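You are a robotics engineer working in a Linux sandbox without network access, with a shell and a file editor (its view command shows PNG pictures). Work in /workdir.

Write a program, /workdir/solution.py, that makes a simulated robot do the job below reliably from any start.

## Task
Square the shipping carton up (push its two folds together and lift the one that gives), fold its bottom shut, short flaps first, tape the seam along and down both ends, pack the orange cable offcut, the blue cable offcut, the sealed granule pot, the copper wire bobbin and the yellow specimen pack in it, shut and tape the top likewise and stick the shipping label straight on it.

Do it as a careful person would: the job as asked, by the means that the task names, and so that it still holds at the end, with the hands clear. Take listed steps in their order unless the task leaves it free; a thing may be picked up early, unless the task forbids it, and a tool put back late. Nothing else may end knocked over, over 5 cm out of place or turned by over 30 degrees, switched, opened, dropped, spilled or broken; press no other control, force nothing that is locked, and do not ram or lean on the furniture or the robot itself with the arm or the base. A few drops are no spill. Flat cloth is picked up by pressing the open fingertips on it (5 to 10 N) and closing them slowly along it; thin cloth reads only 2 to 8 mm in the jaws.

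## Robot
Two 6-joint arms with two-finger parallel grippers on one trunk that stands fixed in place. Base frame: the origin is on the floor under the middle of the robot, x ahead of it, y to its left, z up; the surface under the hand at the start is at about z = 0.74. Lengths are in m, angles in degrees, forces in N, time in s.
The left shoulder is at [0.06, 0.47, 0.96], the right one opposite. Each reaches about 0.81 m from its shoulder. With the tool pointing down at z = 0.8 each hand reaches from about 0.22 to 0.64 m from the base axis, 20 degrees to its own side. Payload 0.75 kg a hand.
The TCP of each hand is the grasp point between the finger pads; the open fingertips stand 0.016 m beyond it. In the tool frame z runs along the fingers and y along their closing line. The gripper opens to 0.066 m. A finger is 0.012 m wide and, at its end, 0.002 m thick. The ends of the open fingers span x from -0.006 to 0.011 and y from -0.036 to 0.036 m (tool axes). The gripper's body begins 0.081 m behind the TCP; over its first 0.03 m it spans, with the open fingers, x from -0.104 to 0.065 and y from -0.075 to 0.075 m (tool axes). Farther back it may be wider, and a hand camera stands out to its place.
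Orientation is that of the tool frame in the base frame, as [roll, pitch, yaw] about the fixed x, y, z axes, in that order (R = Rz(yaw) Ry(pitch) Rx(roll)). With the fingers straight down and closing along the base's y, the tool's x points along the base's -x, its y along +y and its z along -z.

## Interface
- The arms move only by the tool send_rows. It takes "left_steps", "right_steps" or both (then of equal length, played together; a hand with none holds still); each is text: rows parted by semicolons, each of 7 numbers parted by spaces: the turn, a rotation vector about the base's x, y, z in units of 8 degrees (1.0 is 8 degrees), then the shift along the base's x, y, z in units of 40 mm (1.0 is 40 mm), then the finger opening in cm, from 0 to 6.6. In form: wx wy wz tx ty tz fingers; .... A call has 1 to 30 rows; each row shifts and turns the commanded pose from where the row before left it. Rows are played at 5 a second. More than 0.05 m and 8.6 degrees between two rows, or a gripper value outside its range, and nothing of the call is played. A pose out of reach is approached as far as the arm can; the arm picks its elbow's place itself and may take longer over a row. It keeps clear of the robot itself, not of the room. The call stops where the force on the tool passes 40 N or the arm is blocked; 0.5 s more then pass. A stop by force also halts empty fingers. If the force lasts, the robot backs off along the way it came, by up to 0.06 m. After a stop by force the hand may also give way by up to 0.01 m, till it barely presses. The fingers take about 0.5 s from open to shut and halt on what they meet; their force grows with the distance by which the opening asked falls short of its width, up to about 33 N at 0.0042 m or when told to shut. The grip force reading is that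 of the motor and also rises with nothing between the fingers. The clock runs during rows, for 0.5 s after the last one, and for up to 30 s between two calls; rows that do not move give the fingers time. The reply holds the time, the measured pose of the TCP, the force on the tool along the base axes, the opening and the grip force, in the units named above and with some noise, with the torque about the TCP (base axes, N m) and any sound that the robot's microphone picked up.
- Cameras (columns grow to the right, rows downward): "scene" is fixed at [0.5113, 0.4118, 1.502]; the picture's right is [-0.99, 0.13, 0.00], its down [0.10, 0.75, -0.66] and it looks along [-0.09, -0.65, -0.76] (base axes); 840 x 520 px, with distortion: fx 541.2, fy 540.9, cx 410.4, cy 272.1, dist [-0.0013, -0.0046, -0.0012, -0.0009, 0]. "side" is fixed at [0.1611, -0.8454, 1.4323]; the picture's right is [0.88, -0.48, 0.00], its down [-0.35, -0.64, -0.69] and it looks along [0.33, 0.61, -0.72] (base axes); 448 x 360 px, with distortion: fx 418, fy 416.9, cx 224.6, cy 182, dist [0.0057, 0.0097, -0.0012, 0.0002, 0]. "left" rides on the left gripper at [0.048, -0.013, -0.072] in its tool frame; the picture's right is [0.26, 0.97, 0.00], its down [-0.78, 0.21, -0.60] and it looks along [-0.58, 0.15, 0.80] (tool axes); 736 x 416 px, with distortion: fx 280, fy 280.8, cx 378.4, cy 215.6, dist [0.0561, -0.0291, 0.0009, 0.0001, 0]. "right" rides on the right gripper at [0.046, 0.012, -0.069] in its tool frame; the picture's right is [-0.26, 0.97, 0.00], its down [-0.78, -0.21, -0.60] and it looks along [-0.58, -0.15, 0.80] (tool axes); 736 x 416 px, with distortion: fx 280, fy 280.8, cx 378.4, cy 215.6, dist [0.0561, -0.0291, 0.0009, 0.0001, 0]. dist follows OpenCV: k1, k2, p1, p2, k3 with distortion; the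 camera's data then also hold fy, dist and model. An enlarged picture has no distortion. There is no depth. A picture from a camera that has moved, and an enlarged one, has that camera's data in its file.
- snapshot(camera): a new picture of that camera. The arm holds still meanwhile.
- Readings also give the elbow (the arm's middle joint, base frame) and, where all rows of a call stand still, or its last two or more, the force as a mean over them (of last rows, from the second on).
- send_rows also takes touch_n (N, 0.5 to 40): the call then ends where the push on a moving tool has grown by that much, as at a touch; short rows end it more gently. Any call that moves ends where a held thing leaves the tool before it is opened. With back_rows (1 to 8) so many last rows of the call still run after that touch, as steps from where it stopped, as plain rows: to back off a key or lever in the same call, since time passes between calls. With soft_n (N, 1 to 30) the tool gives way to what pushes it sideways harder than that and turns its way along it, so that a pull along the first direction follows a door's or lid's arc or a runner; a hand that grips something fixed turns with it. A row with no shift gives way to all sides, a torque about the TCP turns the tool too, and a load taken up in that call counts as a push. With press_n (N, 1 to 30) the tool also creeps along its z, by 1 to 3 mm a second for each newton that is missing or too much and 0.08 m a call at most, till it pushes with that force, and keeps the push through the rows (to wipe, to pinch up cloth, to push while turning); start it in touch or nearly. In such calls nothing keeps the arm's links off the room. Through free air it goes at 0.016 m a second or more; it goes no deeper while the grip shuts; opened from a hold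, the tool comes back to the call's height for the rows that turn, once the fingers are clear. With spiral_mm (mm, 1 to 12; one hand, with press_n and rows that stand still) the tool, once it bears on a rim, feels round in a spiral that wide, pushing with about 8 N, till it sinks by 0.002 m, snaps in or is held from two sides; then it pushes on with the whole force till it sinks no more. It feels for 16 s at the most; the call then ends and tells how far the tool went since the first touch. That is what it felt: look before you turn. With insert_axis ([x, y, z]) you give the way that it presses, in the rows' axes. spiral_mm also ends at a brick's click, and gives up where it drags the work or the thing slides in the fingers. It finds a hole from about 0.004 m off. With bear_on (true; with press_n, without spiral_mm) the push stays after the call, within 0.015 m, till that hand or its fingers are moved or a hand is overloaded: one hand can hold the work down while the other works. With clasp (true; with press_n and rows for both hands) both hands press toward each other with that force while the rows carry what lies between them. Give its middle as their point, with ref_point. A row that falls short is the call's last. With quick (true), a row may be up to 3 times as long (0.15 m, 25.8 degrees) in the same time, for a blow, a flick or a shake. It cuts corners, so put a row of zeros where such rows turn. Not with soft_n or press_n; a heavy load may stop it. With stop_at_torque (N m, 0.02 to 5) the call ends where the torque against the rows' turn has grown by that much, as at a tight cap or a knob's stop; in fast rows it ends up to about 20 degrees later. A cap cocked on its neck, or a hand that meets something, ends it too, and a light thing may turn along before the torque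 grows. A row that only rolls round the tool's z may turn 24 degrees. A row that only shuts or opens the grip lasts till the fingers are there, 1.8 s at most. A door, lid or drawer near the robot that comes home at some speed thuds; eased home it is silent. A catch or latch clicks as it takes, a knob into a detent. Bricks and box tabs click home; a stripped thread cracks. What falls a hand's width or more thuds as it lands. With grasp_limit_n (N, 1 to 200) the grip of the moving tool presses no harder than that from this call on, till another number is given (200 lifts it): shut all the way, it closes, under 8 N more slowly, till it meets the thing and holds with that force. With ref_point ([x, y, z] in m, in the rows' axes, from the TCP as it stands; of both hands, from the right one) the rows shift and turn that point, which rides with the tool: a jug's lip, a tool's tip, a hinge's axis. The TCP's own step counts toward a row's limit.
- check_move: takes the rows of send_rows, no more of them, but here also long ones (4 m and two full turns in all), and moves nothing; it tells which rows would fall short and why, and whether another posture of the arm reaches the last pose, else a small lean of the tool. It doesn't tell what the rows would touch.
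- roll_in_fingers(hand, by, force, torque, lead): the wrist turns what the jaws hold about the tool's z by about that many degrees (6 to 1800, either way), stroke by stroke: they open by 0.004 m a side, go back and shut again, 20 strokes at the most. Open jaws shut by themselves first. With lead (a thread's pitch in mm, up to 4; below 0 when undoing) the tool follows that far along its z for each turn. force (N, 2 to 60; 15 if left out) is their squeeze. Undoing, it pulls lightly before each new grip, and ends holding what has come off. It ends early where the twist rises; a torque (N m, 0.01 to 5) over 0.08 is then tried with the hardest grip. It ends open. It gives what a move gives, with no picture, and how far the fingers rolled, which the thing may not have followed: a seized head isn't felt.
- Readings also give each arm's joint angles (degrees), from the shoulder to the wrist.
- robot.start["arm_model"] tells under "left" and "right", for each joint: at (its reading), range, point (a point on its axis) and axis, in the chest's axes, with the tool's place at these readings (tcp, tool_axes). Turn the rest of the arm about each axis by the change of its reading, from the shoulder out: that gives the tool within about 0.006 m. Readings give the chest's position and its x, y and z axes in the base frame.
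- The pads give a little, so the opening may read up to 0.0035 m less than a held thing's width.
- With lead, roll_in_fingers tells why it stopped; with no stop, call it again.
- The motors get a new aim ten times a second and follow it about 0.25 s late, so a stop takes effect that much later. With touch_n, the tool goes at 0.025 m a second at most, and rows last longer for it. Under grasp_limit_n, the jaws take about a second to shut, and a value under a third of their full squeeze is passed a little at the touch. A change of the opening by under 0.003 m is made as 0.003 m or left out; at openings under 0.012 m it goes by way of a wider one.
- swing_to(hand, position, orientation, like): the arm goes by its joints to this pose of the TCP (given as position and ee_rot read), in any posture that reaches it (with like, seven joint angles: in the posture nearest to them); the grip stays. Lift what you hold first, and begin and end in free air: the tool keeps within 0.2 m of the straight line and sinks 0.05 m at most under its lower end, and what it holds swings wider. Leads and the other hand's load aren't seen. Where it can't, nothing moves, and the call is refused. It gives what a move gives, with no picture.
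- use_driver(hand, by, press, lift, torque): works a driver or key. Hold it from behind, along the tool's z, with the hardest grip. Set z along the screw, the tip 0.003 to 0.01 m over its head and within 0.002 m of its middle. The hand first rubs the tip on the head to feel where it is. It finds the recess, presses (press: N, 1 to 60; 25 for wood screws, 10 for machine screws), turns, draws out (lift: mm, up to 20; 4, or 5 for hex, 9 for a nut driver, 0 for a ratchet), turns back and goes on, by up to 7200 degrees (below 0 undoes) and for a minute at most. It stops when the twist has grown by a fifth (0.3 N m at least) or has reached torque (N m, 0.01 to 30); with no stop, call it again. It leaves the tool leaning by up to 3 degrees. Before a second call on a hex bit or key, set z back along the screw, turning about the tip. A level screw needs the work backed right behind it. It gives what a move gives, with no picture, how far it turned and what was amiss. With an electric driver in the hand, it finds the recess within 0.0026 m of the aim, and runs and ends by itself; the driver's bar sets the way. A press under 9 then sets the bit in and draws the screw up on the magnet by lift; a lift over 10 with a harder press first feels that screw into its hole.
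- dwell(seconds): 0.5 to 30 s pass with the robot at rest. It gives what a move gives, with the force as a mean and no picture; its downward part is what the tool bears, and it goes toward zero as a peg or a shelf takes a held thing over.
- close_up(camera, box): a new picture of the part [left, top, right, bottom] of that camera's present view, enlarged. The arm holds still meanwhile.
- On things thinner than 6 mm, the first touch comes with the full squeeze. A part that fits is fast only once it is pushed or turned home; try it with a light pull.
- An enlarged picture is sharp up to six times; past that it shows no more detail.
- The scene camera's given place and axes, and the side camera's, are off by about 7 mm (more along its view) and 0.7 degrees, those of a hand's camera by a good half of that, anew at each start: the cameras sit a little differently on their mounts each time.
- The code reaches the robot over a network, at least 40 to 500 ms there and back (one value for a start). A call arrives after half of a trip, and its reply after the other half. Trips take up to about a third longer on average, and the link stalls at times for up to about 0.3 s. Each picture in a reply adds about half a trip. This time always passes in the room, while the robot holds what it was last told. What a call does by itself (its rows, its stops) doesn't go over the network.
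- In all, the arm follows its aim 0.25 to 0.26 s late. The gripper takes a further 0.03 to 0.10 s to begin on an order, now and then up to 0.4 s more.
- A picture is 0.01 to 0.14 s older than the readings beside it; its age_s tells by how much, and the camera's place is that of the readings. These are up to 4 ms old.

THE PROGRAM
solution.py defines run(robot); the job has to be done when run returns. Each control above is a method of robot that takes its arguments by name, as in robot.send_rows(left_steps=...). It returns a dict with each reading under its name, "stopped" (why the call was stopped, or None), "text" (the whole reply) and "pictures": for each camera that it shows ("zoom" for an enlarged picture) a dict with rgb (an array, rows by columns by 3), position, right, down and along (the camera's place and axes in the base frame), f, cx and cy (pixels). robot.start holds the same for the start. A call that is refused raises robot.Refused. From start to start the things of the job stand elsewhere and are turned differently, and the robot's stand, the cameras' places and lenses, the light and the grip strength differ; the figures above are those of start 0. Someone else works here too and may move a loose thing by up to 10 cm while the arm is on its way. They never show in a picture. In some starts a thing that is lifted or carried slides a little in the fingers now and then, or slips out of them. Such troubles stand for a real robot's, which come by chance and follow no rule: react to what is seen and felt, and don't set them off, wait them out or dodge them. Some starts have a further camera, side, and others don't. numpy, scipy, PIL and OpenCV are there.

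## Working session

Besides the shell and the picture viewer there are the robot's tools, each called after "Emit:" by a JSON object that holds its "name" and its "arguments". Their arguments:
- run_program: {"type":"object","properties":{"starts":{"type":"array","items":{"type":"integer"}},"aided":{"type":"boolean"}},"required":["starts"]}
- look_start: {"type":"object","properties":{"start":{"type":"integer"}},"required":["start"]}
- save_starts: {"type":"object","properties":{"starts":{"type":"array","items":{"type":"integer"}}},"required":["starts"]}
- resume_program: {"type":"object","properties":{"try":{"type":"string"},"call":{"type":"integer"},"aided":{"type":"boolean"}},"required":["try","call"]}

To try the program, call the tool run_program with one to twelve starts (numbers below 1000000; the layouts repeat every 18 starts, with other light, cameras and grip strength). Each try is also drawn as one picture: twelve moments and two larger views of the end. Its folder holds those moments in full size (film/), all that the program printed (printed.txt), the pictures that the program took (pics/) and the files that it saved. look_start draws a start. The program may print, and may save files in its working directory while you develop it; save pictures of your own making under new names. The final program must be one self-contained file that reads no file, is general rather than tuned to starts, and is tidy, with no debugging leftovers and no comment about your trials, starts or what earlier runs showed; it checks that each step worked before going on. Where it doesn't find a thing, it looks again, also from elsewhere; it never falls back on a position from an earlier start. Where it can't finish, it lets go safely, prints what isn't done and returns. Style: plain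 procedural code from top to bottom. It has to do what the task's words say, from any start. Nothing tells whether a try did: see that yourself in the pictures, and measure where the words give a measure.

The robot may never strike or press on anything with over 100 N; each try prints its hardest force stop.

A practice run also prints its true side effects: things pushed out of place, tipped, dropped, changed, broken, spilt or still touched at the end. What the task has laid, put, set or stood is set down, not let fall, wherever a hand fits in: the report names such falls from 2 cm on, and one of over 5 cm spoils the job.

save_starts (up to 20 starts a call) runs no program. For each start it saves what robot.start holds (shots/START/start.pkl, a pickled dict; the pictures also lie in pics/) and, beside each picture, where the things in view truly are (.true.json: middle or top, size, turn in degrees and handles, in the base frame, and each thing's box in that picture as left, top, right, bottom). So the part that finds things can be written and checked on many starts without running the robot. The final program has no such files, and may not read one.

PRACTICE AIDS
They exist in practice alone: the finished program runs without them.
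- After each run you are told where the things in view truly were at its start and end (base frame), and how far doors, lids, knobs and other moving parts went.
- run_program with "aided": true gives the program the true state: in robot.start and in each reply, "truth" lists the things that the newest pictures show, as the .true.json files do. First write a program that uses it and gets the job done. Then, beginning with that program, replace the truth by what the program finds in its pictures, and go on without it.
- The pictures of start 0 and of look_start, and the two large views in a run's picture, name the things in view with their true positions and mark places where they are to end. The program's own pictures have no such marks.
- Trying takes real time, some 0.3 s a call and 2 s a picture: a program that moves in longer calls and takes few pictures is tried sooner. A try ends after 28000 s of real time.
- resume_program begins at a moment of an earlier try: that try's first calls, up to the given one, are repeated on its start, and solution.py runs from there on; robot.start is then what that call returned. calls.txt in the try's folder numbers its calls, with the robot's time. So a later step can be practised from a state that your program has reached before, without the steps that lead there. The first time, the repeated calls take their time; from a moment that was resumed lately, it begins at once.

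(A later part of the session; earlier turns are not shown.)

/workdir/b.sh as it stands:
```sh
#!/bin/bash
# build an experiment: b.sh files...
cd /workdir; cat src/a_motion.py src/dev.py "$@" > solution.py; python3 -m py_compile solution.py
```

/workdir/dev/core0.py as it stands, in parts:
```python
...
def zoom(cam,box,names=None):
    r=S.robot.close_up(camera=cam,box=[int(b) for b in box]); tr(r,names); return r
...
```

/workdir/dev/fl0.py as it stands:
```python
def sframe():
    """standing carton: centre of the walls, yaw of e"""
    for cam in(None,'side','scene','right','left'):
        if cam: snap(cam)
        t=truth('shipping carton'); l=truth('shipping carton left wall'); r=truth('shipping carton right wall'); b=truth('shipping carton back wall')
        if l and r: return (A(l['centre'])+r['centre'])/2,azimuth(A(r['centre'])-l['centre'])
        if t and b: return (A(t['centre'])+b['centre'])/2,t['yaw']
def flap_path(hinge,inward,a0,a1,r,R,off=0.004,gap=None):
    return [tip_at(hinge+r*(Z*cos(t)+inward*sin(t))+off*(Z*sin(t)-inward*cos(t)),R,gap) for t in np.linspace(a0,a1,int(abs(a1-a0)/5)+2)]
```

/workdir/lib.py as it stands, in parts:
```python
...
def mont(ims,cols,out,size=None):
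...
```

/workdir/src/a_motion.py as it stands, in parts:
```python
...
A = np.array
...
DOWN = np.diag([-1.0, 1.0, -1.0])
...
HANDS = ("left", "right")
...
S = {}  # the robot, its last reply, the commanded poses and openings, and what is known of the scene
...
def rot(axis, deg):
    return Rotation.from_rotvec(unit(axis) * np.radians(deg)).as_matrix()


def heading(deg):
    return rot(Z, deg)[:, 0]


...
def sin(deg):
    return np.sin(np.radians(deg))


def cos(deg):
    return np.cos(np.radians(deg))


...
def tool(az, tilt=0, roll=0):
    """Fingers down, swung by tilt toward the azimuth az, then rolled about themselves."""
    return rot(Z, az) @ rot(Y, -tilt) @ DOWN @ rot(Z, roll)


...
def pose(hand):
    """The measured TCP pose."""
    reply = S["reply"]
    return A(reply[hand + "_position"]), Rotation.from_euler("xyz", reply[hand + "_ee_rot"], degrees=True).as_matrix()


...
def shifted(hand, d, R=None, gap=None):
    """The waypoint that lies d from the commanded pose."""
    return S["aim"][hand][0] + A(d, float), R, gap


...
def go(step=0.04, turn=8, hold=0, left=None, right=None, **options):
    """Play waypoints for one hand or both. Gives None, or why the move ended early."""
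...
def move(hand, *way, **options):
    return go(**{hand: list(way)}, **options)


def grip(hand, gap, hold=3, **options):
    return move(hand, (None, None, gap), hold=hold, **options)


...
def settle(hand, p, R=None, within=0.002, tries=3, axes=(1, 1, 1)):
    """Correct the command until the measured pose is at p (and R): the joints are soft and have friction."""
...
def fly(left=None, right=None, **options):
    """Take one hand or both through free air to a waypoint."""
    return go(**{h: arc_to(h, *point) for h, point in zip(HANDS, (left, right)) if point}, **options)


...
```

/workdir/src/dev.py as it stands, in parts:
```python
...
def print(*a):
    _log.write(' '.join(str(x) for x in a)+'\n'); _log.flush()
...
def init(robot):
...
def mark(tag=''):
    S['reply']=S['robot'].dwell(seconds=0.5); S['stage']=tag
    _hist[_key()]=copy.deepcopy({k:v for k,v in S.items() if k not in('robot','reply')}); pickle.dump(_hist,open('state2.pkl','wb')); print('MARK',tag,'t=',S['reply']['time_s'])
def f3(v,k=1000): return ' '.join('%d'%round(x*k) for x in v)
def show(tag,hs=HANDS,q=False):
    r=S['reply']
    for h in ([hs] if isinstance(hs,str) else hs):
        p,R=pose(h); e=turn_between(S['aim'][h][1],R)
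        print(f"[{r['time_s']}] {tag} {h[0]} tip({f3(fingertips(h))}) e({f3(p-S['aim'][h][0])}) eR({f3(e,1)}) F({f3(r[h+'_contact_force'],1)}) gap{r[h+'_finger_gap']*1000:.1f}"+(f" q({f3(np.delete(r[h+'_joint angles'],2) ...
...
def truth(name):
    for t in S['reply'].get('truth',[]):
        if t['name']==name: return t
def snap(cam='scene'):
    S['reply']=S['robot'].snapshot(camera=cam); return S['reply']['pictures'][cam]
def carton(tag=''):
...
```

```bash
cd /workdir; ls dev src; cat dev/fl0.py; cat dev/e17.py; cat dev/e16.py; cat mk.py; cat lib.py
```

```text
dev:
core0.py
e1.py
e10.py
e11.py
e12.py
e13.py
e14.py
e15.py
e16.py
e17.py
e2.py
e3.py
e4.py
e5.py
e6.py
e7.py
e8.py
e9.py
fl0.py
gun0.py
kin.py
layouts.py

src:
a_motion.py
dev.py
def sframe():
    """standing carton: centre of the walls, yaw of e"""
    for cam in(None,'side','scene','right','left'):
        if cam: snap(cam)
        t=truth('shipping carton'); l=truth('shipping carton left wall'); r=truth('shipping carton right wall'); b=truth('shipping carton back wall')
        if l and r: return (A(l['centre'])+r['centre'])/2,azimuth(A(r['centre'])-l['centre'])
        if t and b: return (A(t['centre'])+b['centre'])/2,t['yaw']
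def flap_path(hinge,inward,a0,a1,r,R,off=0.004,gap=None):
    return [tip_at(hinge+r*(Z*cos(t)+inward*sin(t))+off*(Z*sin(t)-inward*cos(t)),R,gap) for t in np.linspace(a0,a1,int(abs(a1-a0)/5)+2)]
def run(robot):
    init(robot); snap('side')
    go(left=[shifted('left',Y*0.03+Z*0.1)],right=[shifted('right',-Y*0.03+Z*0.1)])
    c,a=sframe(); e=heading(a)
    def path(a0,a1,r=0.062):
        return {h:flap_path(c+e*0.12*s+Z*0.047,-e*s,a0,a1,r,tool(a+90+90*s,t),gap=0) for h,s,t in(('right',1,20),('left',-1,32))}
    p=path(-25,-20); fly(**{h:p[h][0] for h in HANDS})
    for h in HANDS: settle(h,p[h][0][0])
    a0=-25
    for a1 in(15,30,45,60,90,115,135):
        go(**path(a0,a1)); a0=a1; show(a1); carton()
    go(**{h:[shifted(h,-Z*0.008)] for h in HANDS}); carton('press'); S['reply']=robot.dwell(seconds=8); carton('held'); snap('side'); snap('left')
    go(**path(135,70)); carton('back'); go(**{h:[shifted(h,Z*0.08+e*s*0.05),shifted(h,Z*0.08+e*s*0.15)] for h,s in(('right',1),('left',-1))}); carton('off'); snap('side')
    mark('shorts')
def run(robot):
    init(robot); snap('side')
    go(left=[shifted('left',Y*0.03+Z*0.1)],right=[shifted('right',-Y*0.03+Z*0.1)])
    for h,s,tilt in(('right',1,15),('left',-1,32)):
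        c,a=sframe(); e=heading(a); hinge=c+e*0.12*s+Z*0.047; R=tool(a+90+90*s,tilt); print('==',h)
        w=flap_path(hinge,-e*s,-25,-20,0.065,R,gap=0)[0]; chk(h,w); fly(**{h:w}); settle(h,w[0])
        a0=-25
        for a1 in(15,45,90,135):
            move(h,*flap_path(hinge,-e*s,a0,a1,0.06,R)); a0=a1; show(a1,h); carton()
        move(h,shifted(h,-Z*0.006)); show('press',h); carton(); S['reply']=robot.dwell(seconds=4 if s>0 else 12); snap('side')
        move(h,*flap_path(hinge,-e*s,135,70,0.06,R)); carton('back'); move(h,shifted(h,Z*0.08+e*s*0.05),shifted(h,Z*0.08+e*s*0.15)); carton('off')
    mark('shorts')
    c,a=sframe(); u=heading(a+90); g=c+u*0.087+Z*0.105; R=tool(a+180)
    fly(left=(A([0.3,0.2,1.05]),tool(-45,30)),right=(g+Z*0.07,R,0.04)); chk('right',(g+Z*0.07,R)); move('right',(g,),step=0.01); settle('right',g); grip('right',0); show('pinch','right'); carton()
    move('right',shifted('right',Z*0.045),step=0.005,hold=2); show('lift','right'); carton(); snap('side')
    c2=A([0.40,-0.18,c[2]])
    way=[(c+(c2-c)*k+heading(a+90+(-180-a)*k)*0.087+Z*0.15,tool(a+180+(-180-a)*k)) for k in np.linspace(0,1,25)[1:]]
    move('right',*way); carton('turned'); move('right',shifted('right',-Z*0.045),step=0.005,hold=2); carton('down'); grip('right',0.04); move('right',shifted('right',Z*0.07)); carton('free'); snap('side'); mark('yawed')
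import sys
from lib import *
d=sorted(glob.glob('runs/*'),key=lambda s:int(s.split('/')[1].split('_')[0]))[-1]
a=sys.argv[1:]
if a and a[0].startswith('r'): d=glob.glob('runs/%03d_*'%int(a[0][1:]))[0]; a=a[1:]
cols=int(a[0]) if a else 3; w=int(a[1]) if len(a)>1 else 520
fs=[f for f in sorted(glob.glob(d+'/pics/*.png'),key=lambda s:int(os.path.basename(s).split('_')[0])) if not os.path.basename(f).startswith('000')]
if os.environ.get('K'): fs=[f for f in fs if any(k in os.path.basename(f) for k in os.environ['K'].split(','))]
if len(a)>2: fs=eval('[fs[i] for i in %s]'%a[2]) if ':' not in a[2] else eval('fs[%s]'%a[2])
ims=[]
for f in fs:
    i=cv2.imread(f); cv2.putText(i,os.path.basename(f)[:-4],(5,25),0,0.9,(0,255,0),2); ims.append(i)
mont(ims,cols,'/tmp/a.png',(w,int(w*0.62))) if ims else 0; print(d,len(fs))

import re
if os.path.exists(d+"/log.txt") and not os.environ.get("Q"):
    calls={l.split()[1]:l.split()[0] for l in open(d+'/calls.txt') if len(l.split())>3 and l.split()[3]=='dwell'}
    for l in open(d+"/log.txt"):
        l=l.rstrip()
        if l.startswith('MARK'): l+=' call '+str(calls.get(l.split()[-1]))
        print(l)

import numpy as np, cv2, json, glob, os
def loadpic(path):
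    d=json.load(open(path.replace('.png','.json')))
    d={k:(np.array(v) if isinstance(v,list) else v) for k,v in d.items()}
    d['rgb']=cv2.imread(path)[:,:,::-1].copy()
    return d
def project(p,P):
    P=np.asarray(P,float); d=P-p['position']
    z=d@p['along']; x=d@p['right']/z; y=d@p['down']/z
    if 'dist' in p:
        k1,k2,p1,p2,k3=p['dist']; r2=x*x+y*y; s=1+k1*r2+k2*r2*r2+k3*r2**3
        x,y=x*s+2*p1*x*y+p2*(r2+2*x*x), y*s+p1*(r2+2*y*y)+2*p2*x*y
    return np.stack([p['f']*x+p['cx'],p.get('fy',p['f'])*y+p['cy']],-1)
def ray(p,uv):
    uv=np.asarray(uv,float)
    K=np.array([[p['f'],0,p['cx']],[0,p.get('fy',p['f']),p['cy']],[0,0,1]])
    n=cv2.undistortPointsIter(uv.reshape(-1,1,2),K,np.array(p.get('dist',np.zeros(5)),float),None,None,(3,30,1e-9)).reshape(uv.shape)
    return n[...,:1]*p['right']+n[...,1:]*p['down']+p['along']
def onz(p,uv,z):
    r=ray(p,uv); return p['position']+r*((z-p['position'][2])/r[...,2:])
def planeview(p,o,ex,ey,w,h,res):
    gx,gy=np.meshgrid(np.arange(int(w/res))*res,np.arange(int(h/res))*res)
    P=np.array(o)+gx[...,None]*np.array(ex)+gy[...,None]*np.array(ey)
    uv=project(p,P).astype(np.float32)
    return cv2.remap(p['rgb'],uv[...,0],uv[...,1],cv2.INTER_CUBIC)
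def mont(ims,cols,out,size=None):
    ims=[cv2.imread(i) if isinstance(i,str) else i for i in ims]
    if size is None: size=(max(i.shape[1] for i in ims),max(i.shape[0] for i in ims))
    res=[]
    for i in ims:
        s=min(size[0]/i.shape[1],size[1]/i.shape[0]); i=cv2.resize(i,None,fx=s,fy=s,interpolation=cv2.INTER_AREA if s<1 else cv2.INTER_CUBIC)
        c=np.zeros((size[1],size[0],3),np.uint8); c[:i.shape[0],:i.shape[1]]=i[:size[1],:size[0]]; res.append(c)
    while len(res)%cols: res.append(np.zeros_like(res[0]))
    cv2.imwrite(out,np.vstack([np.hstack(res[r:r+cols]) for r in range(0,len(res),cols)]))
```

```bash
cd /workdir; cat dev/gun0.py; echo ------; cat dev/e9.py; echo -----; cat dev/e11.py; echo ----; cat dev/e12.py; echo ---; cat dev/e14.py; echo ---; cat dev/e15.py
```

```text
def gunrel():
    """gun frame in the tool frame (from truth)"""
    t=truth('red tape gun'); p,R=meas('right')
    h=R.T@(A(t['handles'][0])-p); d=R.T@(A(t['centre'])-A(t['handles'][0]))
    a=np.degrees(np.arctan2(d[2],-d[0])); s=np.degrees(np.arcsin(d[1]/np.linalg.norm(d)))-10.3
    print('   G a=%.1f side=%.1f h'%(a,s),np.round(h*1000))
    G=Ry(a)@np.stack([[-1,0,0],[0,1,0],[0,0,-1.]],1)@Rz(s)
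    return h,G
def others():
    for t in S.r.get('truth',[]):
        if 'tape' in t['name'] and 'gun' not in t['name']: print('   ',t)
ROLLER=A([0.235,-0.0335,0])
def gunpose(P,trav,phi):
    """tool pose with the roller's centre at P, travelling along trav, gun phi degrees from straight down"""
    h,G=S.mem['gun']; t=np.radians(phi)
    u=-Z*np.cos(t)+trav*np.sin(t); v=-trav*np.cos(t)-Z*np.sin(t)
    R=np.stack([u,v,np.cross(u,v)],1)@G.T
    return (A(P)-R@(h+G@ROLLER),R)
def say():
    t=S.r['text']; i=t.find('sound')
    if i>=0: print('   SOUND',t[i:i+100].split('\n')[0])
def pickgun(hc,yaw,a=15,du=0.035):
    u=Rz(yaw)[:,0]; R=tool(yaw,a); g=hc+u*du-Z*0.008
    go(right=[(g-R[:,2]*0.08,R,0.05)]); go(right=[(g,R)],step=0.01); show('at',['right'])
    go(right=[(None,None,0)],hold=4)
    go(right=[shift('right',Z*0.10,tool(yaw,35))],step=0.005,turn=1); go(right=[shift('right',Z*0.1)],step=0.01,hold=2); show('up',['right'])
------
def run(robot):
    init(robot); X=A([1.,0,0])
    go(left=[shift('left',Z*0.1),([0.3,0.2,1.0],DOWN)])
    for x0,y,z0,ph in((0.50,-0.18,0.762,-30),(0.55,-0.35,0.762,-55),(0.50,-0.58,0.752,-30),(0.50,-0.44,0.762,15)):
        print('==',y,ph)
        go(right=[gunpose([x0,y,0.82],-X,ph)],step=0.02,turn=4); S.mem['gun']=gunrel()
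        go(right=[gunpose([x0,y,z0-0.012],-X,ph)],step=0.006,hold=3); show('down',['right'])
        go(right=[gunpose([x0-0.11,y,z0-0.012],-X,ph)],step=0.004); show('x',['right']); gunrel(); others()
        go(right=[gunpose([x0-0.11,y,z0+0.05],-X,ph)],step=0.006); show('up',['right'])
        zoomat('side',[x0-0.06,y,0.77],0.08); others()
-----
def knife(p,az,tilt,g,roll=90):
    R=tool(az,tilt,roll); up=R[:,1]*np.sign(R[2,1])
    return (A(p)-0.016*R[:,2]-up*(g/2+0.001),R,g)
def movecable(name,to):
    t=[t for t in S['robot'].start['truth'] if t['name']==name][0]; c=A(t['centre']); y=wrap(t['yaw'],180); R=rot(heading(y),-18)@tool(y)
    fly(left=(c+Z*0.07-R[:,2]*0.05,R,0.045)); move('left',(at_height(c,0.755),),step=0.01); grip('left',0)
    move('left',shifted('left',Z*0.07+Y*0.03)); fly(left=(at_height(to,0.85),tool(0),0)); move('left',(at_height(to,0.758),),step=0.01); grip('left',0.05); move('left',shifted('left',Z*0.12))
def run(robot):
    init(robot)
    movecable('blue cable offcut',(0.36,0.33)); movecable('orange cable offcut',(0.36,0.27))
    snap(); c,a,e,u=cframe()
    m=c+e*0.085; m2=A([0.37,-0.165,0.74])+e*0.085
    fly(right=tip_at(m+Z*0.1,tool(a+90),0.066)); move('right',tip_at(m+Z*0.025,tool(a+90))); touch('right',-Z*0.04); move('right',shifted('right',-Z*0.006),step=0.005)
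    move('right',shifted('right',m2-m),step=0.01,hold=1); move('right',shifted('right',Z*0.1)); carton(); mark('dragged')
    c,a,e,u=cframe()
    pl=c-e*0.132; pr=c+e*0.305
    fly(left=knife(pl+Z*0.1,a,40,0.0,90),right=knife(pr+Z*0.1,a+180,35,0.013))
    go(left=[knife(pl+Z*0.015,a,40,0.0,90)],right=[knife(pr+Z*0.022,a+180,35,0.013)])
    for h in HANDS: touch(h,-Z*0.04)
    show('down',q=True); mark('down')
    go(left=[shifted('left',e*0.014-Z*0.01)],right=[shifted('right',-e*0.02)],step=0.004); show('push'); print(wall())
    for k in range(6):
        why=move('right',shifted('right',-e*0.005+Z*0.002),step=0.002); show('push','right'); carton()
        if why or wall()>6: break
    show('end','left'); snap('left'); snap('right'); snap('side'); mark('gave')
----
def run(robot):
    init(robot); snap('side')
    c,a,e,u=cframe()
    go(left=[shifted('left',e*0.016-Z*0.01)],right=[shifted('right',-e*0.028)],step=0.004); show('push'); carton()
    p0=pose('right')[0]
    def arc(W,push=0.012):
        k=min(W,90)
        return (p0+0.17*(e*(cos(W)-cos(2))+Z*(sin(W)-sin(2)))-push*(e*cos(k)+Z*sin(k)),)
    W0=2
    for W in(8,20,40,60,80,95,110,122):
        move('right',*[arc(w) for w in np.linspace(W0,W,int((W-W0)/1.5)+1)[1:]]); W0=W; show('arc%d'%W,'right'); carton()
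        if W==80: move('left',shifted('left',-e*0.06+Z*0.02),shifted('left',-e*0.15+Z*0.08),step=0.02); carton('left off'); mark('at80')
    snap('side'); snap('scene')
    move('right',*[arc(w,0.008) for w in np.linspace(W0,95,15)[1:]]); show('back','right'); carton()
    move('right',shifted('right',Z*0.04+e*0.02),step=0.004); carton('off'); mark('squared'); S['reply']=robot.dwell(seconds=10); carton('10s'); snap('side')
---
def run(robot):
    init(robot); snap('side')
    c,a,e,u=cframe(); RL=tool(a,40,-90); RR=tool(a+180,40,90)
    move('left',shifted('left',-e*0.05+Z*0.06)); fly(left=tip_at(c-e*0.22+Z*0.1,RL,0))
    for Wm,hold,Wr in((92,0,65),(92,25,70),(130,0,80),(130,25,85)):
        c,a,e,u=cframe(); W0=wall(); H=c+e*0.121+Z*0.003; print('==',Wm,hold,Wr)
        def arc(W,push=0.010):
            k=min(W,90); corner=H+0.171*(e*cos(W)+Z*sin(W))
            return tip_at(corner+RR[:,2]*0.009-push*(e*cos(k)+Z*sin(k)),RR,0.024)
        w=arc(W0,0)
        go(left=[tip_at(c-e*0.15+Z*0.03,RL),tip_at(c-e*0.135-Z*0.005,RL)],right=[(w[0]-RR[:,2]*0.06,RR,0.024)],step=0.02); settle('right',w[0]-RR[:,2]*0.03)
        go(left=[tip_at(c-e*0.120-Z*0.008,RL)],right=[w],step=0.006)
        path=lambda a0,a1,p=0.010:[arc(w,p) for w in np.linspace(a0,a1,int(abs(a1-a0)/2)+2)[1:]]
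        move('right',*path(W0,82)); carton('82')
        if Wm>100: move('left',tip_at(c-e*0.17+Z*0.03,RL),tip_at(c-e*0.26+Z*0.08,RL),step=0.02); carton('left off')
        move('right',*path(82,Wm)); show('top','right'); carton('max')
        if hold: S['reply']=robot.dwell(seconds=hold); carton('held')
        move('right',*path(Wm,Wr,0.006)); carton('back')
        move('right',shifted('right',(e*cos(Wr)+Z*sin(Wr))*0.04),step=0.002); carton('off')
        go(left=[tip_at(c-e*0.22+Z*0.1,RL)],right=[shifted('right',e*0.08+Z*0.03)]); carton('clear')
    mark('end'); snap('side')
---
def both(mid,az,half,spin,gap=OPEN,tilt=90):
    e=heading(az)
    return dict(left=[tip_at(mid-e*half,tool(az,tilt,-90-spin),gap)],right=[tip_at(mid+e*half,tool(az+180,tilt,90+spin),gap)])
def run(robot):
    init(robot); snap('side')
    c,a,e,u=cframe(); mid=c+Z*0.12
    b=both(mid+Z*0.03,a,0.17,0); fly(left=b['left'][0],right=b['right'][0])
    b=both(mid,a,0.15,0); go(**b)
    for h in HANDS: settle(h,*b[h][0][:2])
    show('ready',q=True); mark('ready')
    go(**both(mid,a,0.112,0),step=0.004,hold=2); show('clasp'); carton()
    mid=mid+Z*0.085
    go(**both(mid,a,0.112,0),step=0.008); show('lift'); carton()
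    for sp in(45,90):
        go(**both(mid,a,0.112,sp),turn=4); show('spin'); carton()
    snap('side')
    mid=A([0.39,-0.19,mid[2]])
    go(**both(mid,-90,0.112,90),step=0.008,turn=2); show('over'); carton()
    mid[2]=TABLE+0.128
    go(**both(mid,-90,0.112,90),step=0.005,hold=2); show('down'); carton()
    go(**both(mid,-90,0.17,90),step=0.005); carton('free'); mark('standing'); snap('side'); snap('left'); snap('scene')
    for t in S['reply']['truth']:
        if 'carton' in t['name']: print({k:v for k,v in t.items() if k in('name','centre','top','size','yaw','tilt','foot_top_z')})
```

```bash
cd /workdir; python3 mk.py r23 2 600; ls runs
```

```text
runs/023_start14 4
resumed 020_start14 0.0004 standing
[295.6] 15 l tip(378 -72 989) e(10 5 6) eR(2 -1 0) F(-8 18 -4) gap0.0
[295.6] 15 r tip(380 -296 989) e(8 -3 5) eR(2 1 0) F(-7 -6 -1) gap0.0
   T  C(284 -180 876) yaw-88 tilt90 W=87 fb=1 lb=11 rb=11 bt=-1 lt=4
[297.2] 30 l tip(380 -88 986) e(12 5 8) eR(2 -1 1) F(-9 18 -4) gap0.0
[297.2] 30 r tip(381 -281 984) e(9 -4 6) eR(1 1 0) F(-5 -6 2) gap0.0
   T  C(284 -180 876) yaw-88 tilt90 W=87 fb=1 lb=25 rb=25 lt=4
[298.9] 45 l tip(380 -101 979) e(12 5 10) eR(2 -1 1) F(-9 18 -2) gap0.0
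[298.9] 45 r tip(382 -269 977) e(11 -4 7) eR(1 1 0) F(-3 -5 1) gap0.0
   T  C(285 -180 876) yaw-88 tilt90 W=87 lb=37 rb=37 lt=4
[300.5] 60 l tip(380 -113 968) e(12 3 10) eR(2 -1 0) F(-8 18 -2) gap0.0
[300.5] 60 r tip(385 -257 967) e(13 -4 9) eR(1 0 0) F(2 -5 6) gap0.0
   T  C(286 -179 876) yaw-88 tilt90 W=86 bb=-1 fb=-1 lb=52 rb=50 lt=4
[302.8] 90 l tip(381 -126 941) e(12 1 14) eR(1 -1 1) F(6 -7 9) gap0.0
[302.8] 90 r tip(383 -243 940) e(12 0 13) eR(2 0 0) F(1 -3 6) gap0.0
   T  C(285 -181 876) yaw-88 tilt90 W=88 bb=-2 fb=-2 lb=81 rb=78 lt=4
[304.8] 115 l tip(371 -123 886) e(3 -1 -14) eR(3 0 0) F(10 -20 3) gap0.0
[304.8] 115 r tip(382 -242 914) e(10 5 13) eR(3 0 1) F(2 3 6) gap0.0
   T  C(284 -181 876) yaw-88 tilt90 W=88 bb=-1 fb=-2 lb=131 rb=106 bt=-1 lt=4
[306.6] 135 l tip(368 -116 881) e(0 -4 0) eR(2 -1 -1) F(10 -18 5) gap0.0
[306.6] 135 r tip(381 -251 894) e(9 7 12) eR(2 0 1) F(1 3 6) gap0.0
   T  C(283 -180 876) yaw-87 tilt90 W=90 bb=-1 fb=-1 lb=136 rb=132 lt=4
   T press C(283 -180 876) yaw-87 tilt90 W=90 bb=-1 fb=-1 lb=135 rb=139 lt=4
   T held C(283 -180 877) yaw-87 tilt90 W=90 bb=-1 fb=-1 lb=135 rb=142 lt=4
   T back C(284 -179 876) yaw-87 tilt90 W=90 bb=-1 fb=-1 lb=84 rb=86 lt=4
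   T off C(284 -178 876) yaw-87 tilt90 W=90 bb=-1 fb=-1 lb=82 rb=86 lt=4
MARK shorts t= 323.3 call 132
002_start14
003_start14
004_start14
005_start14
006_start12
007_start12
008_start12
009_start4
010_start4
011_start14
012_start14
013_start14
014_start14
015_start14
016_start14
017_start14
018_start14
019_start14
020_start14
021_start14
022_start14
023_start14
```

View /workdir/start0/pics/000_scene.png

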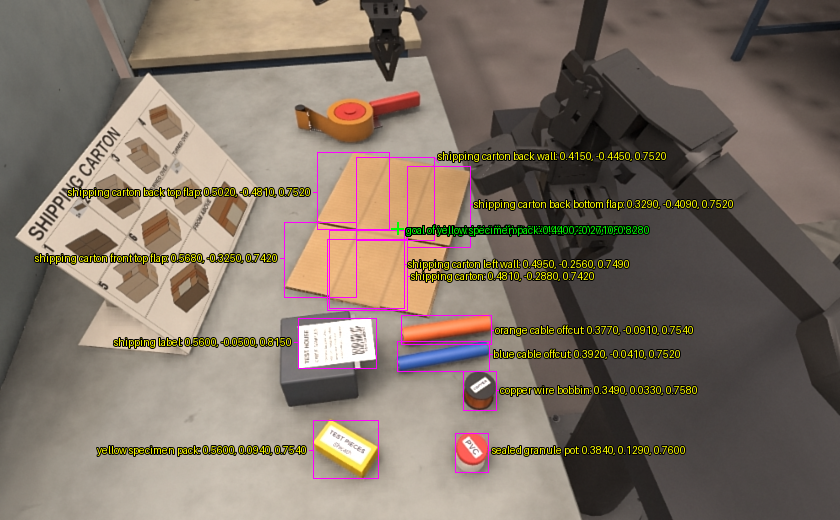

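```bash
cd /workdir; ls runs/002_start14/pics runs/003_start14/pics runs/009_start4/pics runs/010_start4/pics | head -80; cat dev/e8.py; python3 -c "
import json
for t in json.load(open('shots/14/pics/000_scene.true.json')): print(t)
" | cut -c1-260
```

```text
runs/002_start14/pics:
000_left.json
000_left.png
000_right.json
000_right.png
000_scene.json
000_scene.png
000_side.json
000_side.png
001_zoom.json
001_zoom.png
002_zoom.json
002_zoom.png
003_zoom.json
003_zoom.png
004_zoom.json
004_zoom.png
005_zoom.json
005_zoom.png
006_zoom.json
006_zoom.png
007_side.json
007_side.png
009_right.json
009_right.png

runs/003_start14/pics:
000_left.json
000_left.png
000_right.json
000_right.png
000_scene.json
000_scene.png
000_side.json
000_side.png

runs/009_start4/pics:
000_left.json
000_left.png
000_right.json
000_right.png
000_scene.json
000_scene.png
000_side.json
000_side.png
014_scene.json
014_scene.png
029_left.json
029_left.png
030_right.json
030_right.png
047_left.json
047_left.png
048_right.json
048_right.png
062_left.json
062_left.png
064_right.json
064_right.png

runs/010_start4/pics:
068_scene.json
068_scene.png
075_scene.json
075_scene.png
082_scene.json
082_scene.png
def run(robot):
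    init(robot)
    hc=A([0.37,-0.664,0.769]); yaw=10
    go(left=[([0.3,0.3,1.05],DOWN)],right=[(hc+Z*0.2,tool(yaw,0),0.066)]); snap('right')
    pickgun(hc,yaw); S.mem['gun']=gunrel()
    X=A([1.,0,0])
    go(right=[gunpose([0.54,-0.3,0.85],-X,-10)],left=[tip([0.33,-0.125,0.80],-70,30,0,0)],step=0.02,turn=4,hold=2); show('vert',['right'],q=True); S.mem['gun']=gunrel()
    touch('left',-Z*0.08); go(left=[shift('left',-Z*0.02)])
    go(right=[gunpose([0.54,-0.27,0.79],-X,-10)],step=0.01); gunrel(); snap('side'); mark('above')
    for z in(0.765,0.755,0.745):
        go(right=[gunpose([0.54,-0.27,z],-X,-10)],step=0.004,hold=1); show('z',['right']); gunrel(); say()
    for x in(0.50,0.45,0.40):
        go(right=[gunpose([x,-0.27,z],-X,-10)],step=0.005,hold=1); show('x',['right']); gunrel(); say()
    snap('side'); others(); zoom('side',[130,120,290,250]); snap('scene'); others(); mark('laid')
    go(right=[gunpose([0.39,-0.27,0.81],-X,-10)],step=0.005,hold=1); show('lift',['right']); gunrel(); say(); zoom('side',[130,120,290,250]); others()
    print(S.r['text'][:1500])
time_s
things
```

```bash
cd /workdir; python3 -c "
from lib import *
mont(sorted(glob.glob('runs/002_start14/pics/*zoom.png')),3,'/tmp/a.png',(600,420))
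"; python3 -c "
import json
for t in json.load(open('/workdir/shots/14/pics/000_scene.true.json'))['things']: print(t)
" | cut -c1-300
```

```text
{'name': 'shipping carton', 'centre': [0.44, -0.215, 0.742], 'size': [0.24, 0.101, 0.004], 'yaw': -90.0, 'tilt': 0, 'foot_top_z': [0.74, 0.743]}
{'name': 'orange cable offcut', 'centre': [0.375, -0.04, 0.754], 'size': [0.15, 0.03, 0.028], 'yaw': 0.0, 'tilt': 0, 'foot_top_z': [0.74, 0.768], 'box': [281, 246, 359, 281]}
{'name': 'shipping carton inside', 'top': [0.395, -0.215, 0.828], 'size': [0.228, 0.158], 'yaw': -90.0}
{'name': 'blue cable offcut', 'centre': [0.375, 0.02, 0.752], 'size': [0.15, 0.026, 0.024], 'yaw': 0.0, 'tilt': 0, 'foot_top_z': [0.74, 0.764], 'box': [273, 230, 348, 261]}
{'name': 'sealed granule pot', 'centre': [0.378, 0.122, 0.76], 'size': [0.044, 0.044, 0.04], 'yaw': 159.0, 'tilt': 0, 'foot_top_z': [0.74, 0.78], 'box': [285, 199, 308, 227]}
{'name': 'copper wire bobbin', 'centre': [0.504, 0.208, 0.758], 'size': [0.048, 0.048, 0.036], 'yaw': 161.0, 'tilt': 0, 'foot_top_z': [0.74, 0.776]}
{'name': 'yellow specimen pack', 'centre': [0.51, 0.115, 0.754], 'size': [0.042, 0.084, 0.028], 'yaw': -90.0, 'tilt': 0, 'foot_top_z': [0.74, 0.768], 'box': [337, 191, 367, 212]}
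{'name': 'shipping label', 'centre': [0.56, 0.0, 0.815], 'size': [0.076, 0.114, 0.0], 'yaw': -90.0, 'tilt': 0, 'foot_top_z': [0.814, 0.816], 'box': [389, 185, 432, 217]}
{'name': 'shipping carton front bottom flap', 'centre': [0.346, -0.215, 0.742], 'handles': [[0.311, -0.176, 0.742]], 'moves': 'turns', 'axis': [0.0, 1.0, 0.0], 'pivot': [0.389, -0.215, 0.742], 'now': 0.0, 'shut_open': [90.0, 0.0], 'box': [295, 297, 371, 397]}
{'name': 'shipping carton left bottom flap', 'centre': [0.35, -0.18, 0.749], 'handles': [[0.315, -0.207, 0.75]], 'moves': 'turns', 'axis': [0.0, -1.0, 0.03], 'pivot': [0.393, -0.18, 0.749], 'now': 0.0, 'shut_open': [90.0, 0.0], 'box': [296, 282, 372, 360]}
{'name': 'shipping carton back bottom flap', 'centre': [0.346, -0.385, 0.752], 'handles': [[0.311, -0.424, 0.752]], 'moves': 'turns', 'axis': [0.0, -1.0, 0.0], 'pivot': [0.389, -0.385, 0.752], 'now': 0.0, 'shut_open': [90.0, 0.0], 'box': [323, 345, 435, 489]}
{'name': 'shipping carton left wall', 'centre': [0.44, -0.18, 0.749], 'moves': 'turns', 'axis': [-1.0, 0.0, 0.0], 'pivot': [0.44, -0.265, 0.75], 'now': 2.0, 'shut_open': [90.0, 0.0], 'box': [340, 266, 423, 342]}
{'name': 'shipping carton back wall', 'centre': [0.44, -0.385, 0.752], 'moves': 'turns', 'axis': [-1.0, 0.0, 0.0], 'pivot': [0.44, -0.505, 0.75], 'now': 178.0, 'shut_open': [90.0, 0.0], 'box': [371, 323, 499, 465]}
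{'name': 'shipping carton right bottom flap', 'centre': [0.35, -0.42, 0.745], 'handles': [[0.315, -0.393, 0.744]], 'moves': 'turns', 'axis': [0.0, 1.0, -0.03], 'pivot': [0.393, -0.42, 0.745], 'now': -0.0, 'shut_open': [90.0, 0.0], 'box': [382, 463, 436, 488]}
{'name': 'shipping carton right wall', 'centre': [0.44, -0.42, 0.745], 'moves': 'turns', 'axis': [-1.0, 0.0, 0.0], 'pivot': [0.44, -0.335, 0.743], 'now': 2.0, 'shut_open': [90.0, 0.0], 'box': [439, 439, 495, 466]}
{'name': 'shipping carton front top flap', 'centre': [0.534, -0.215, 0.742], 'handles': [[0.569, -0.215, 0.742]], 'moves': 'turns', 'axis': [0.0, -1.0, 0.0], 'pivot': [0.491, -0.215, 0.742], 'now': 0.0, 'shut_open': [90.0, 0.0], 'box': [426, 256, 467, 325]}
```

View /tmp/a.png

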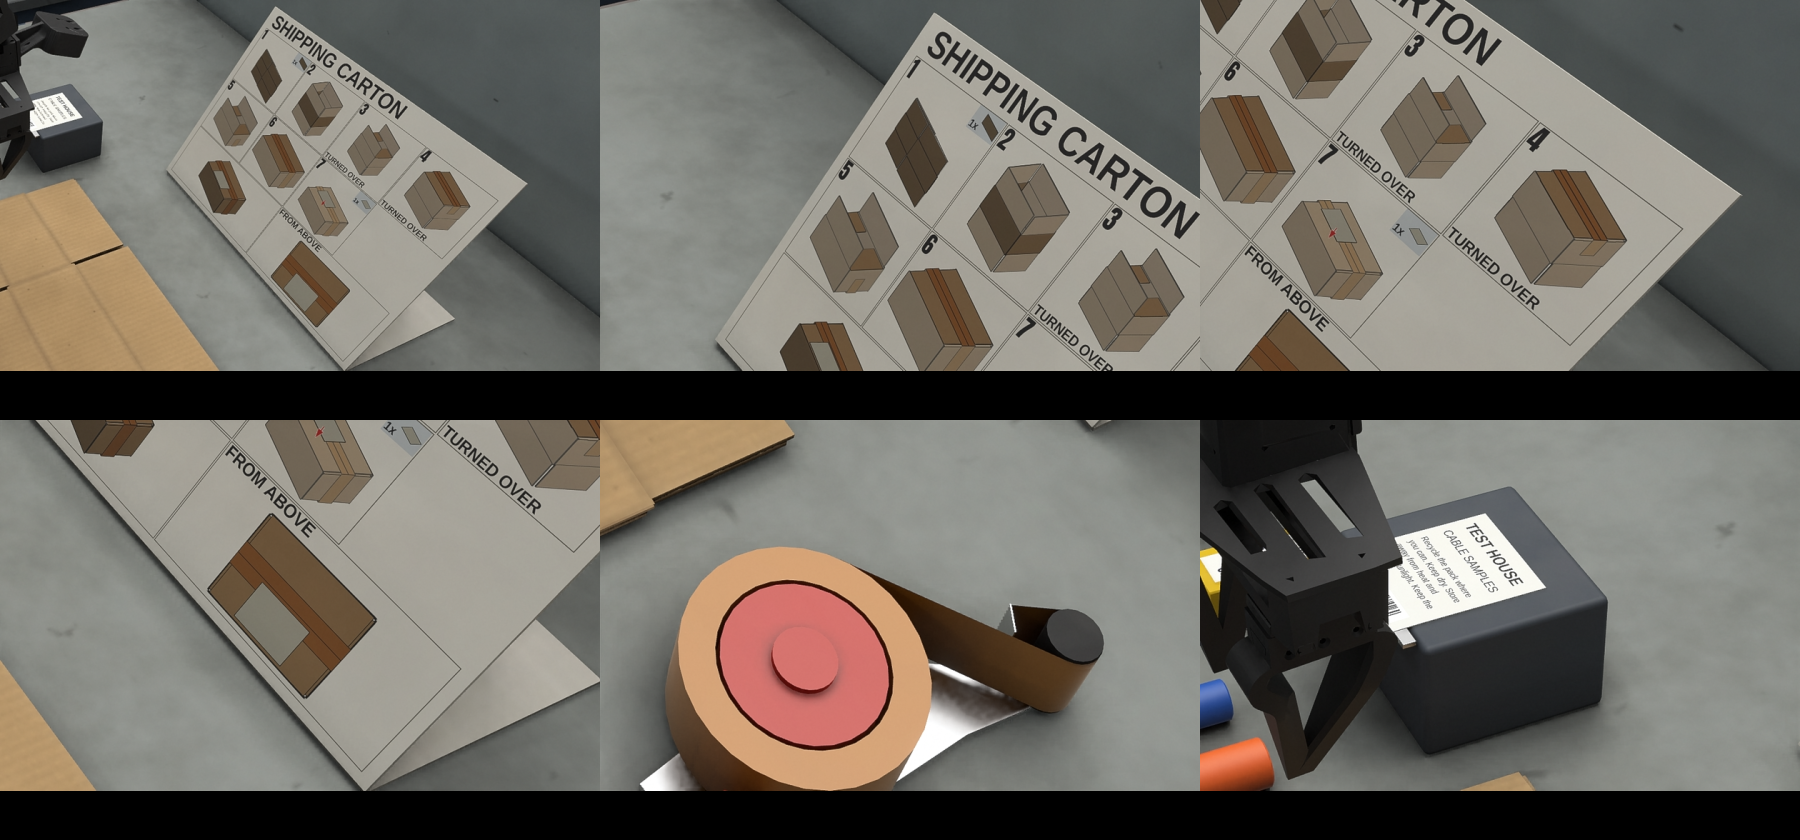

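```bash
cd /workdir; cat > dev/gun1.py <<'EOF'
ROLLER=A([0.235,-0.0335,0])
def gunrel():
    """gun frame in the tool frame (from truth)"""
    if truth('red tape gun') is None: snap('right')
    t=truth('red tape gun'); p,R=pose('right')
    h=R.T@(A(t['handles'][0])-p); d=R.T@(A(t['centre'])-A(t['handles'][0]))
    a=np.degrees(np.arctan2(d[2],-d[0])); s=np.degrees(np.arcsin(d[1]/np.linalg.norm(d)))-10.3
    G=rot(Y,a)@DOWN@rot(Z,s)
    print('   G a=%.1f side=%.1f h'%(a,s),f3(h),'roller',f3(p+R@(h+G@ROLLER)))
    return h,G
def others():
    for t in S['reply'].get('truth',[]):
        if 'tape' in t['name'] and 'gun' not in t['name']: print('   ',t)
def gunpose(P,trav,phi):
    h,G=S['gun']
    u=-Z*cos(phi)+trav*sin(phi); v=-trav*cos(phi)-Z*sin(phi)
    R=np.stack([u,v,np.cross(u,v)],1)@G.T
    return (A(P)-R@(h+G@ROLLER),R)
def pickgun(hc,yaw,a=15,du=0.035):
    u=heading(yaw); R=tool(yaw,a); g=hc+u*du-Z*0.008
    fly(right=(g-R[:,2]*0.08,R,0.05)); move('right',(g,R),step=0.01); show('at','right')
    grip('right',0,hold=4)
    move('right',shifted('right',Z*0.10,tool(yaw,35)),step=0.005,turn=1); move('right',shifted('right',Z*0.1),step=0.01,hold=2); show('up','right')
EOF
cat > dev/e18.py <<'EOF'
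def run(robot):
    init(robot); snap('side')
    c,a=sframe(); u=heading(a+90); g=c+u*0.087+Z*0.105; R=tool(a+180)
    fly(left=(A([0.3,0.2,1.05]),tool(-45,30)),right=(g+Z*0.07,R,0.04)); move('right',(g,),step=0.01); settle('right',g); grip('right',0); carton()
    move('right',shifted('right',Z*0.045),step=0.005,hold=2)
    c2=A([0.41,-0.17,c[2]])
    way=[(c+(c2-c)*k+heading(a+90+(-180-a)*k)*0.087+Z*0.15,tool(a+180+(-180-a)*k)) for k in np.linspace(0,1,25)[1:]]
    move('right',*way); move('right',shifted('right',-Z*0.045),step=0.005,hold=2); grip('right',0.04); move('right',shifted('right',Z*0.07)); carton('free'); snap('side'); mark('yawed')
    c,a=sframe(); u=heading(a+90); print(c,a)
    def path(a0,a1,r=0.062):
        return {h:flap_path(c+u*0.0865*s+Z*0.051,-u*s,a0,a1,r,tool(a+180+90*s,45),gap=0) for h,s in(('right',1),('left',-1))}
    p=path(-25,-20); move('right',shifted('right',u*0.08)); fly(**{h:p[h][0] for h in HANDS})
    for h in HANDS: settle(h,p[h][0][0])
    a0=-25
    for a1 in(30,60,90,105):
        go(**path(a0,a1)); a0=a1; show(a1); carton()
    S['reply']=robot.dwell(seconds=8); carton('held'); snap('side')
    go(**path(105,20)); carton('back'); go(**{h:[shifted(h,Z*0.04+u*s*0.1)] for h,s in(('right',1),('left',-1))}); carton('off'); snap('side')
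    mark('longs')
    fly(right=(A([0.38,-0.66,0.97]),tool(0),0.066)); snap('right'); t=truth('red tape gun'); print(t)
    pickgun(A(t['handles'][0]),t['yaw']); S['gun']=gunrel(); carton(); mark('gun')
EOF
./b.sh dev/fl0.py dev/gun1.py dev/e18.py
```

```text
(no output)
```

Emit:
{"name": "resume_program", "arguments": {"try": "023_start14", "call": 132, "aided": true}}

```text
start 14: the program ran to its end; ended at 403 s after 39 calls; force stops 1, the hardest at 40 N; side effects: ship gun is still touched; picture: runs/024_start14/film.png
truly, at the start (base frame, m): shipping carton middle [0.44, -0.215, 0.742], turned -90.0 degrees; orange cable offcut middle [0.375, -0.04, 0.754], turned 0.0 degrees; shipping carton inside top [0.395, -0.215, 0.828], turned -90.0 degrees; blue cable offcut middle [0.375, 0.02, 0.752], turned 0.0 degrees; sealed granule pot middle [0.378, 0.122, 0.76], turned 159.0 degrees; copper wire bobbin middle [0.504, 0.208, 0.758], turned 161.0 degrees; yellow specimen pack middle [0.51, 0.115, 0.754], turned -90.0 degrees; shipping label middle [0.56, 0.0, 0.815], turned -90.0 degrees; shipping carton front bottom flap middle [0.346, -0.215, 0.742], turned to 0.0 degrees (shut 90.0, open 0.0); shipping carton left bottom flap middle [0.35, -0.18, 0.749], turned to 0.0 degrees (shut 90.0, open 0.0); shipping carton back bottom flap middle [0.346, -0.385, 0.752], turned to 0.0 degrees (shut 90.0, open 0.0); shipping carton left wall middle [0.44, -0.18, 0.749], turned to 2.0 degrees (shut 90.0, open 0.0); shipping carton back wall middle [0.44, -0.385, 0.752], turned to 178.0 degrees (shut 90.0, open 0.0); shipping carton right bottom flap middle [0.35, -0.42, 0.745], turned to -0.0 degrees (shut 90.0, open 0.0); shipping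 carton right wall middle [0.44, -0.42, 0.745], turned to 2.0 degrees (shut 90.0, open 0.0); shipping carton front top flap middle [0.534, -0.215, 0.742], turned to 0.0 degrees (shut 90.0, open 0.0)
truly, at the end (base frame, m): shipping carton middle [0.409, 0.039, 0.876], turned 148.0 degrees; orange cable offcut middle [0.359, 0.279, 0.754], turned 1.0 degrees; shipping carton inside top [0.362, -0.034, 0.921], turned 148.0 degrees; blue cable offcut middle [0.36, 0.339, 0.752], turned 0.0 degrees; sealed granule pot middle [0.377, 0.148, 0.76], turned 165.0 degrees; copper wire bobbin middle [0.504, 0.208, 0.758], turned 161.0 degrees; yellow specimen pack middle [0.51, 0.115, 0.754], turned -90.0 degrees; shipping label middle [0.565, 0.01, 0.815], turned -100.0 degrees; shipping carton front bottom flap middle [0.395, 0.018, 0.962], turned to 35.9 degrees (shut 90.0, open 0.0); red tape gun middle [0.458, -0.631, 0.917], turned 11.0 degrees; shipping carton left bottom flap middle [0.43, -0.079, 0.928], turned to 83.9 degrees (shut 90.0, open 0.0); shipping carton right bottom flap middle [0.298, 0.008, 0.925], turned to 88.0 degrees (shut 90.0, open 0.0); shipping carton back bottom flap middle [0.322, -0.106, 0.97], turned to 6.3 degrees (shut 90.0, open 0.0); shipping carton left wall middle [0.467, -0.101, 0.876], turned to 91.5 degrees (shut 90.0, open 0.0); shipping carton right wall middle [0.261, 0.03, 0.876], turned to 91.5 degrees (shut 90.0, open 0.0); shipping carton back wall middle [0.319, -0.11, 0.876], turned to 88.5 degrees (shut 90.0, open 0.0)
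truly, parts that move: shipping carton front bottom flap turns from 90 (shut) to 0 (open) degrees: 0 at the start, -1.8 to 74 on the way, 35.9 at the end; shipping carton left bottom flap turns from 90 (shut) to 0 (open) degrees: 0 at the start, 0 to 135.5 on the way, 83.9 at the end; shipping carton back bottom flap turns from 90 (shut) to 0 (open) degrees: 0 at the start, -2.6 to 18.5 on the way, 6.3 at the end; shipping carton left wall turns from 90 (shut) to 0 (open) degrees: 2 at the start, 2 to 92.1 on the way, 91.5 at the end; shipping carton back wall turns from 90 (shut) to 0 (open) degrees: 178 at the start, 87.9 to 178 on the way, 88.5 at the end; shipping carton right bottom flap turns from 90 (shut) to 0 (open) degrees: -0 at the start, -0.1 to 142.5 on the way, 88 at the end; shipping carton right wall turns from 90 (shut) to 0 (open) degrees: 2 at the start, 2 to 92.1 on the way, 91.5 at the end; shipping carton front top flap turns from 90 (shut) to 0 (open) degrees: 0 at the start, 0 to 1.5 on the way, 1.5 at the end
```

```bash
cd /workdir; python3 mk.py 3 520
```

```text
runs/024_start14 5
resumed 023_start14 0.0003 shorts
   T  C(281 -180 876) yaw-85 tilt90 W=89 fb=-1 lb=82 rb=86
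   T free C(415 -77 876) yaw-176 tilt90 W=88 fb=-1 lb=81 rb=86
MARK yawed t= 346.9 call 145
[ 0.4175 -0.1635  0.876 ] -176.4677054161091
[361.0] 30 l tip(432 -94 992) e(18 10 10) eR(2 -1 2) F(-10 22 0) gap0.0
[361.0] 30 r tip(435 -232 988) e(14 -10 6) eR(1 0 0) F(-6 -14 2) gap0.0
   T  C(413 -75 876) yaw-177 tilt90 W=90 bb=18 fb=18 lb=82 rb=86
  STOP stopped in row 8 (left hand): F passed its limit at 40 N (the readings are from after the stop); the commanded pose is now the measured one
[363.5] 60 l tip(454 -102 989) e(0 0 0) eR(0 0 0) F(-6 8 0) gap0.6
[363.5] 60 r tip(451 -235 972) e(0 0 0) eR(0 0 0) F(-1 -1 -2) gap0.0
   T  C(419 -67 876) yaw180 tilt90 W=91 bb=12 fb=32 lb=84 rb=87 bt=-1
[365.9] 90 l tip(413 -141 952) e(-4 -1 20) eR(-1 -1 0) F(2 -3 6) gap0.0
[365.9] 90 r tip(420 -190 940) e(1 -2 9) eR(0 -1 0) F(1 -5 5) gap0.0
   T  C(407 -4 876) yaw162 tilt86 W=92 bb=7 fb=64 lb=87 rb=89 bt=-1
[367.6] 105 l tip(409 -146 941) e(-7 -7 25) eR(-3 -2 -1) F(10 -19 12) gap0.1
[367.6] 105 r tip(419 -190 932) e(0 -1 17) eR(1 -2 1) F(-5 -8 12) gap0.0
   T  C(406 -2 876) yaw162 tilt89 W=92 bb=6 fb=70 lb=88 rb=89 bt=-1
   T held C(407 5 876) yaw162 tilt90 W=92 bb=6 fb=74 lb=91 rb=89 bt=-1 lt=4
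   T back C(404 17 876) yaw161 tilt88 W=92 bb=6 fb=41 lb=85 rb=88 lt=4
   T off C(409 39 876) yaw148 tilt90 W=92 bb=6 fb=36 lb=84 rb=88 ft=2
MARK longs t= 383.4 call 163
{'name': 'red tape gun', 'centre': [0.459, -0.631, 0.769], 'size': [0.307, 0.125, 0.058], 'yaw': 10.0, 'tilt': 0, 'foot_top_z': [0.74, 0.798], 'handles': [[0.37, -0.664, 0.769]]}
[392.7] at r tip(403 -653 753) e(-6 4 7) eR(-1 0 1) F(-5 4 4) gap49.8
[402.3] up r tip(408 -652 936) e(-5 4 -11) eR(0 2 1) F(2 -1 -10) gap21.8
   G a=62.9 side=-0.2 h 10 -4 -21 roller 587 -656 845
   T  C(409 39 876) yaw148 tilt90 W=92 bb=6 fb=36 lb=84 rb=88
MARK gun t= 403.4 call 171
```

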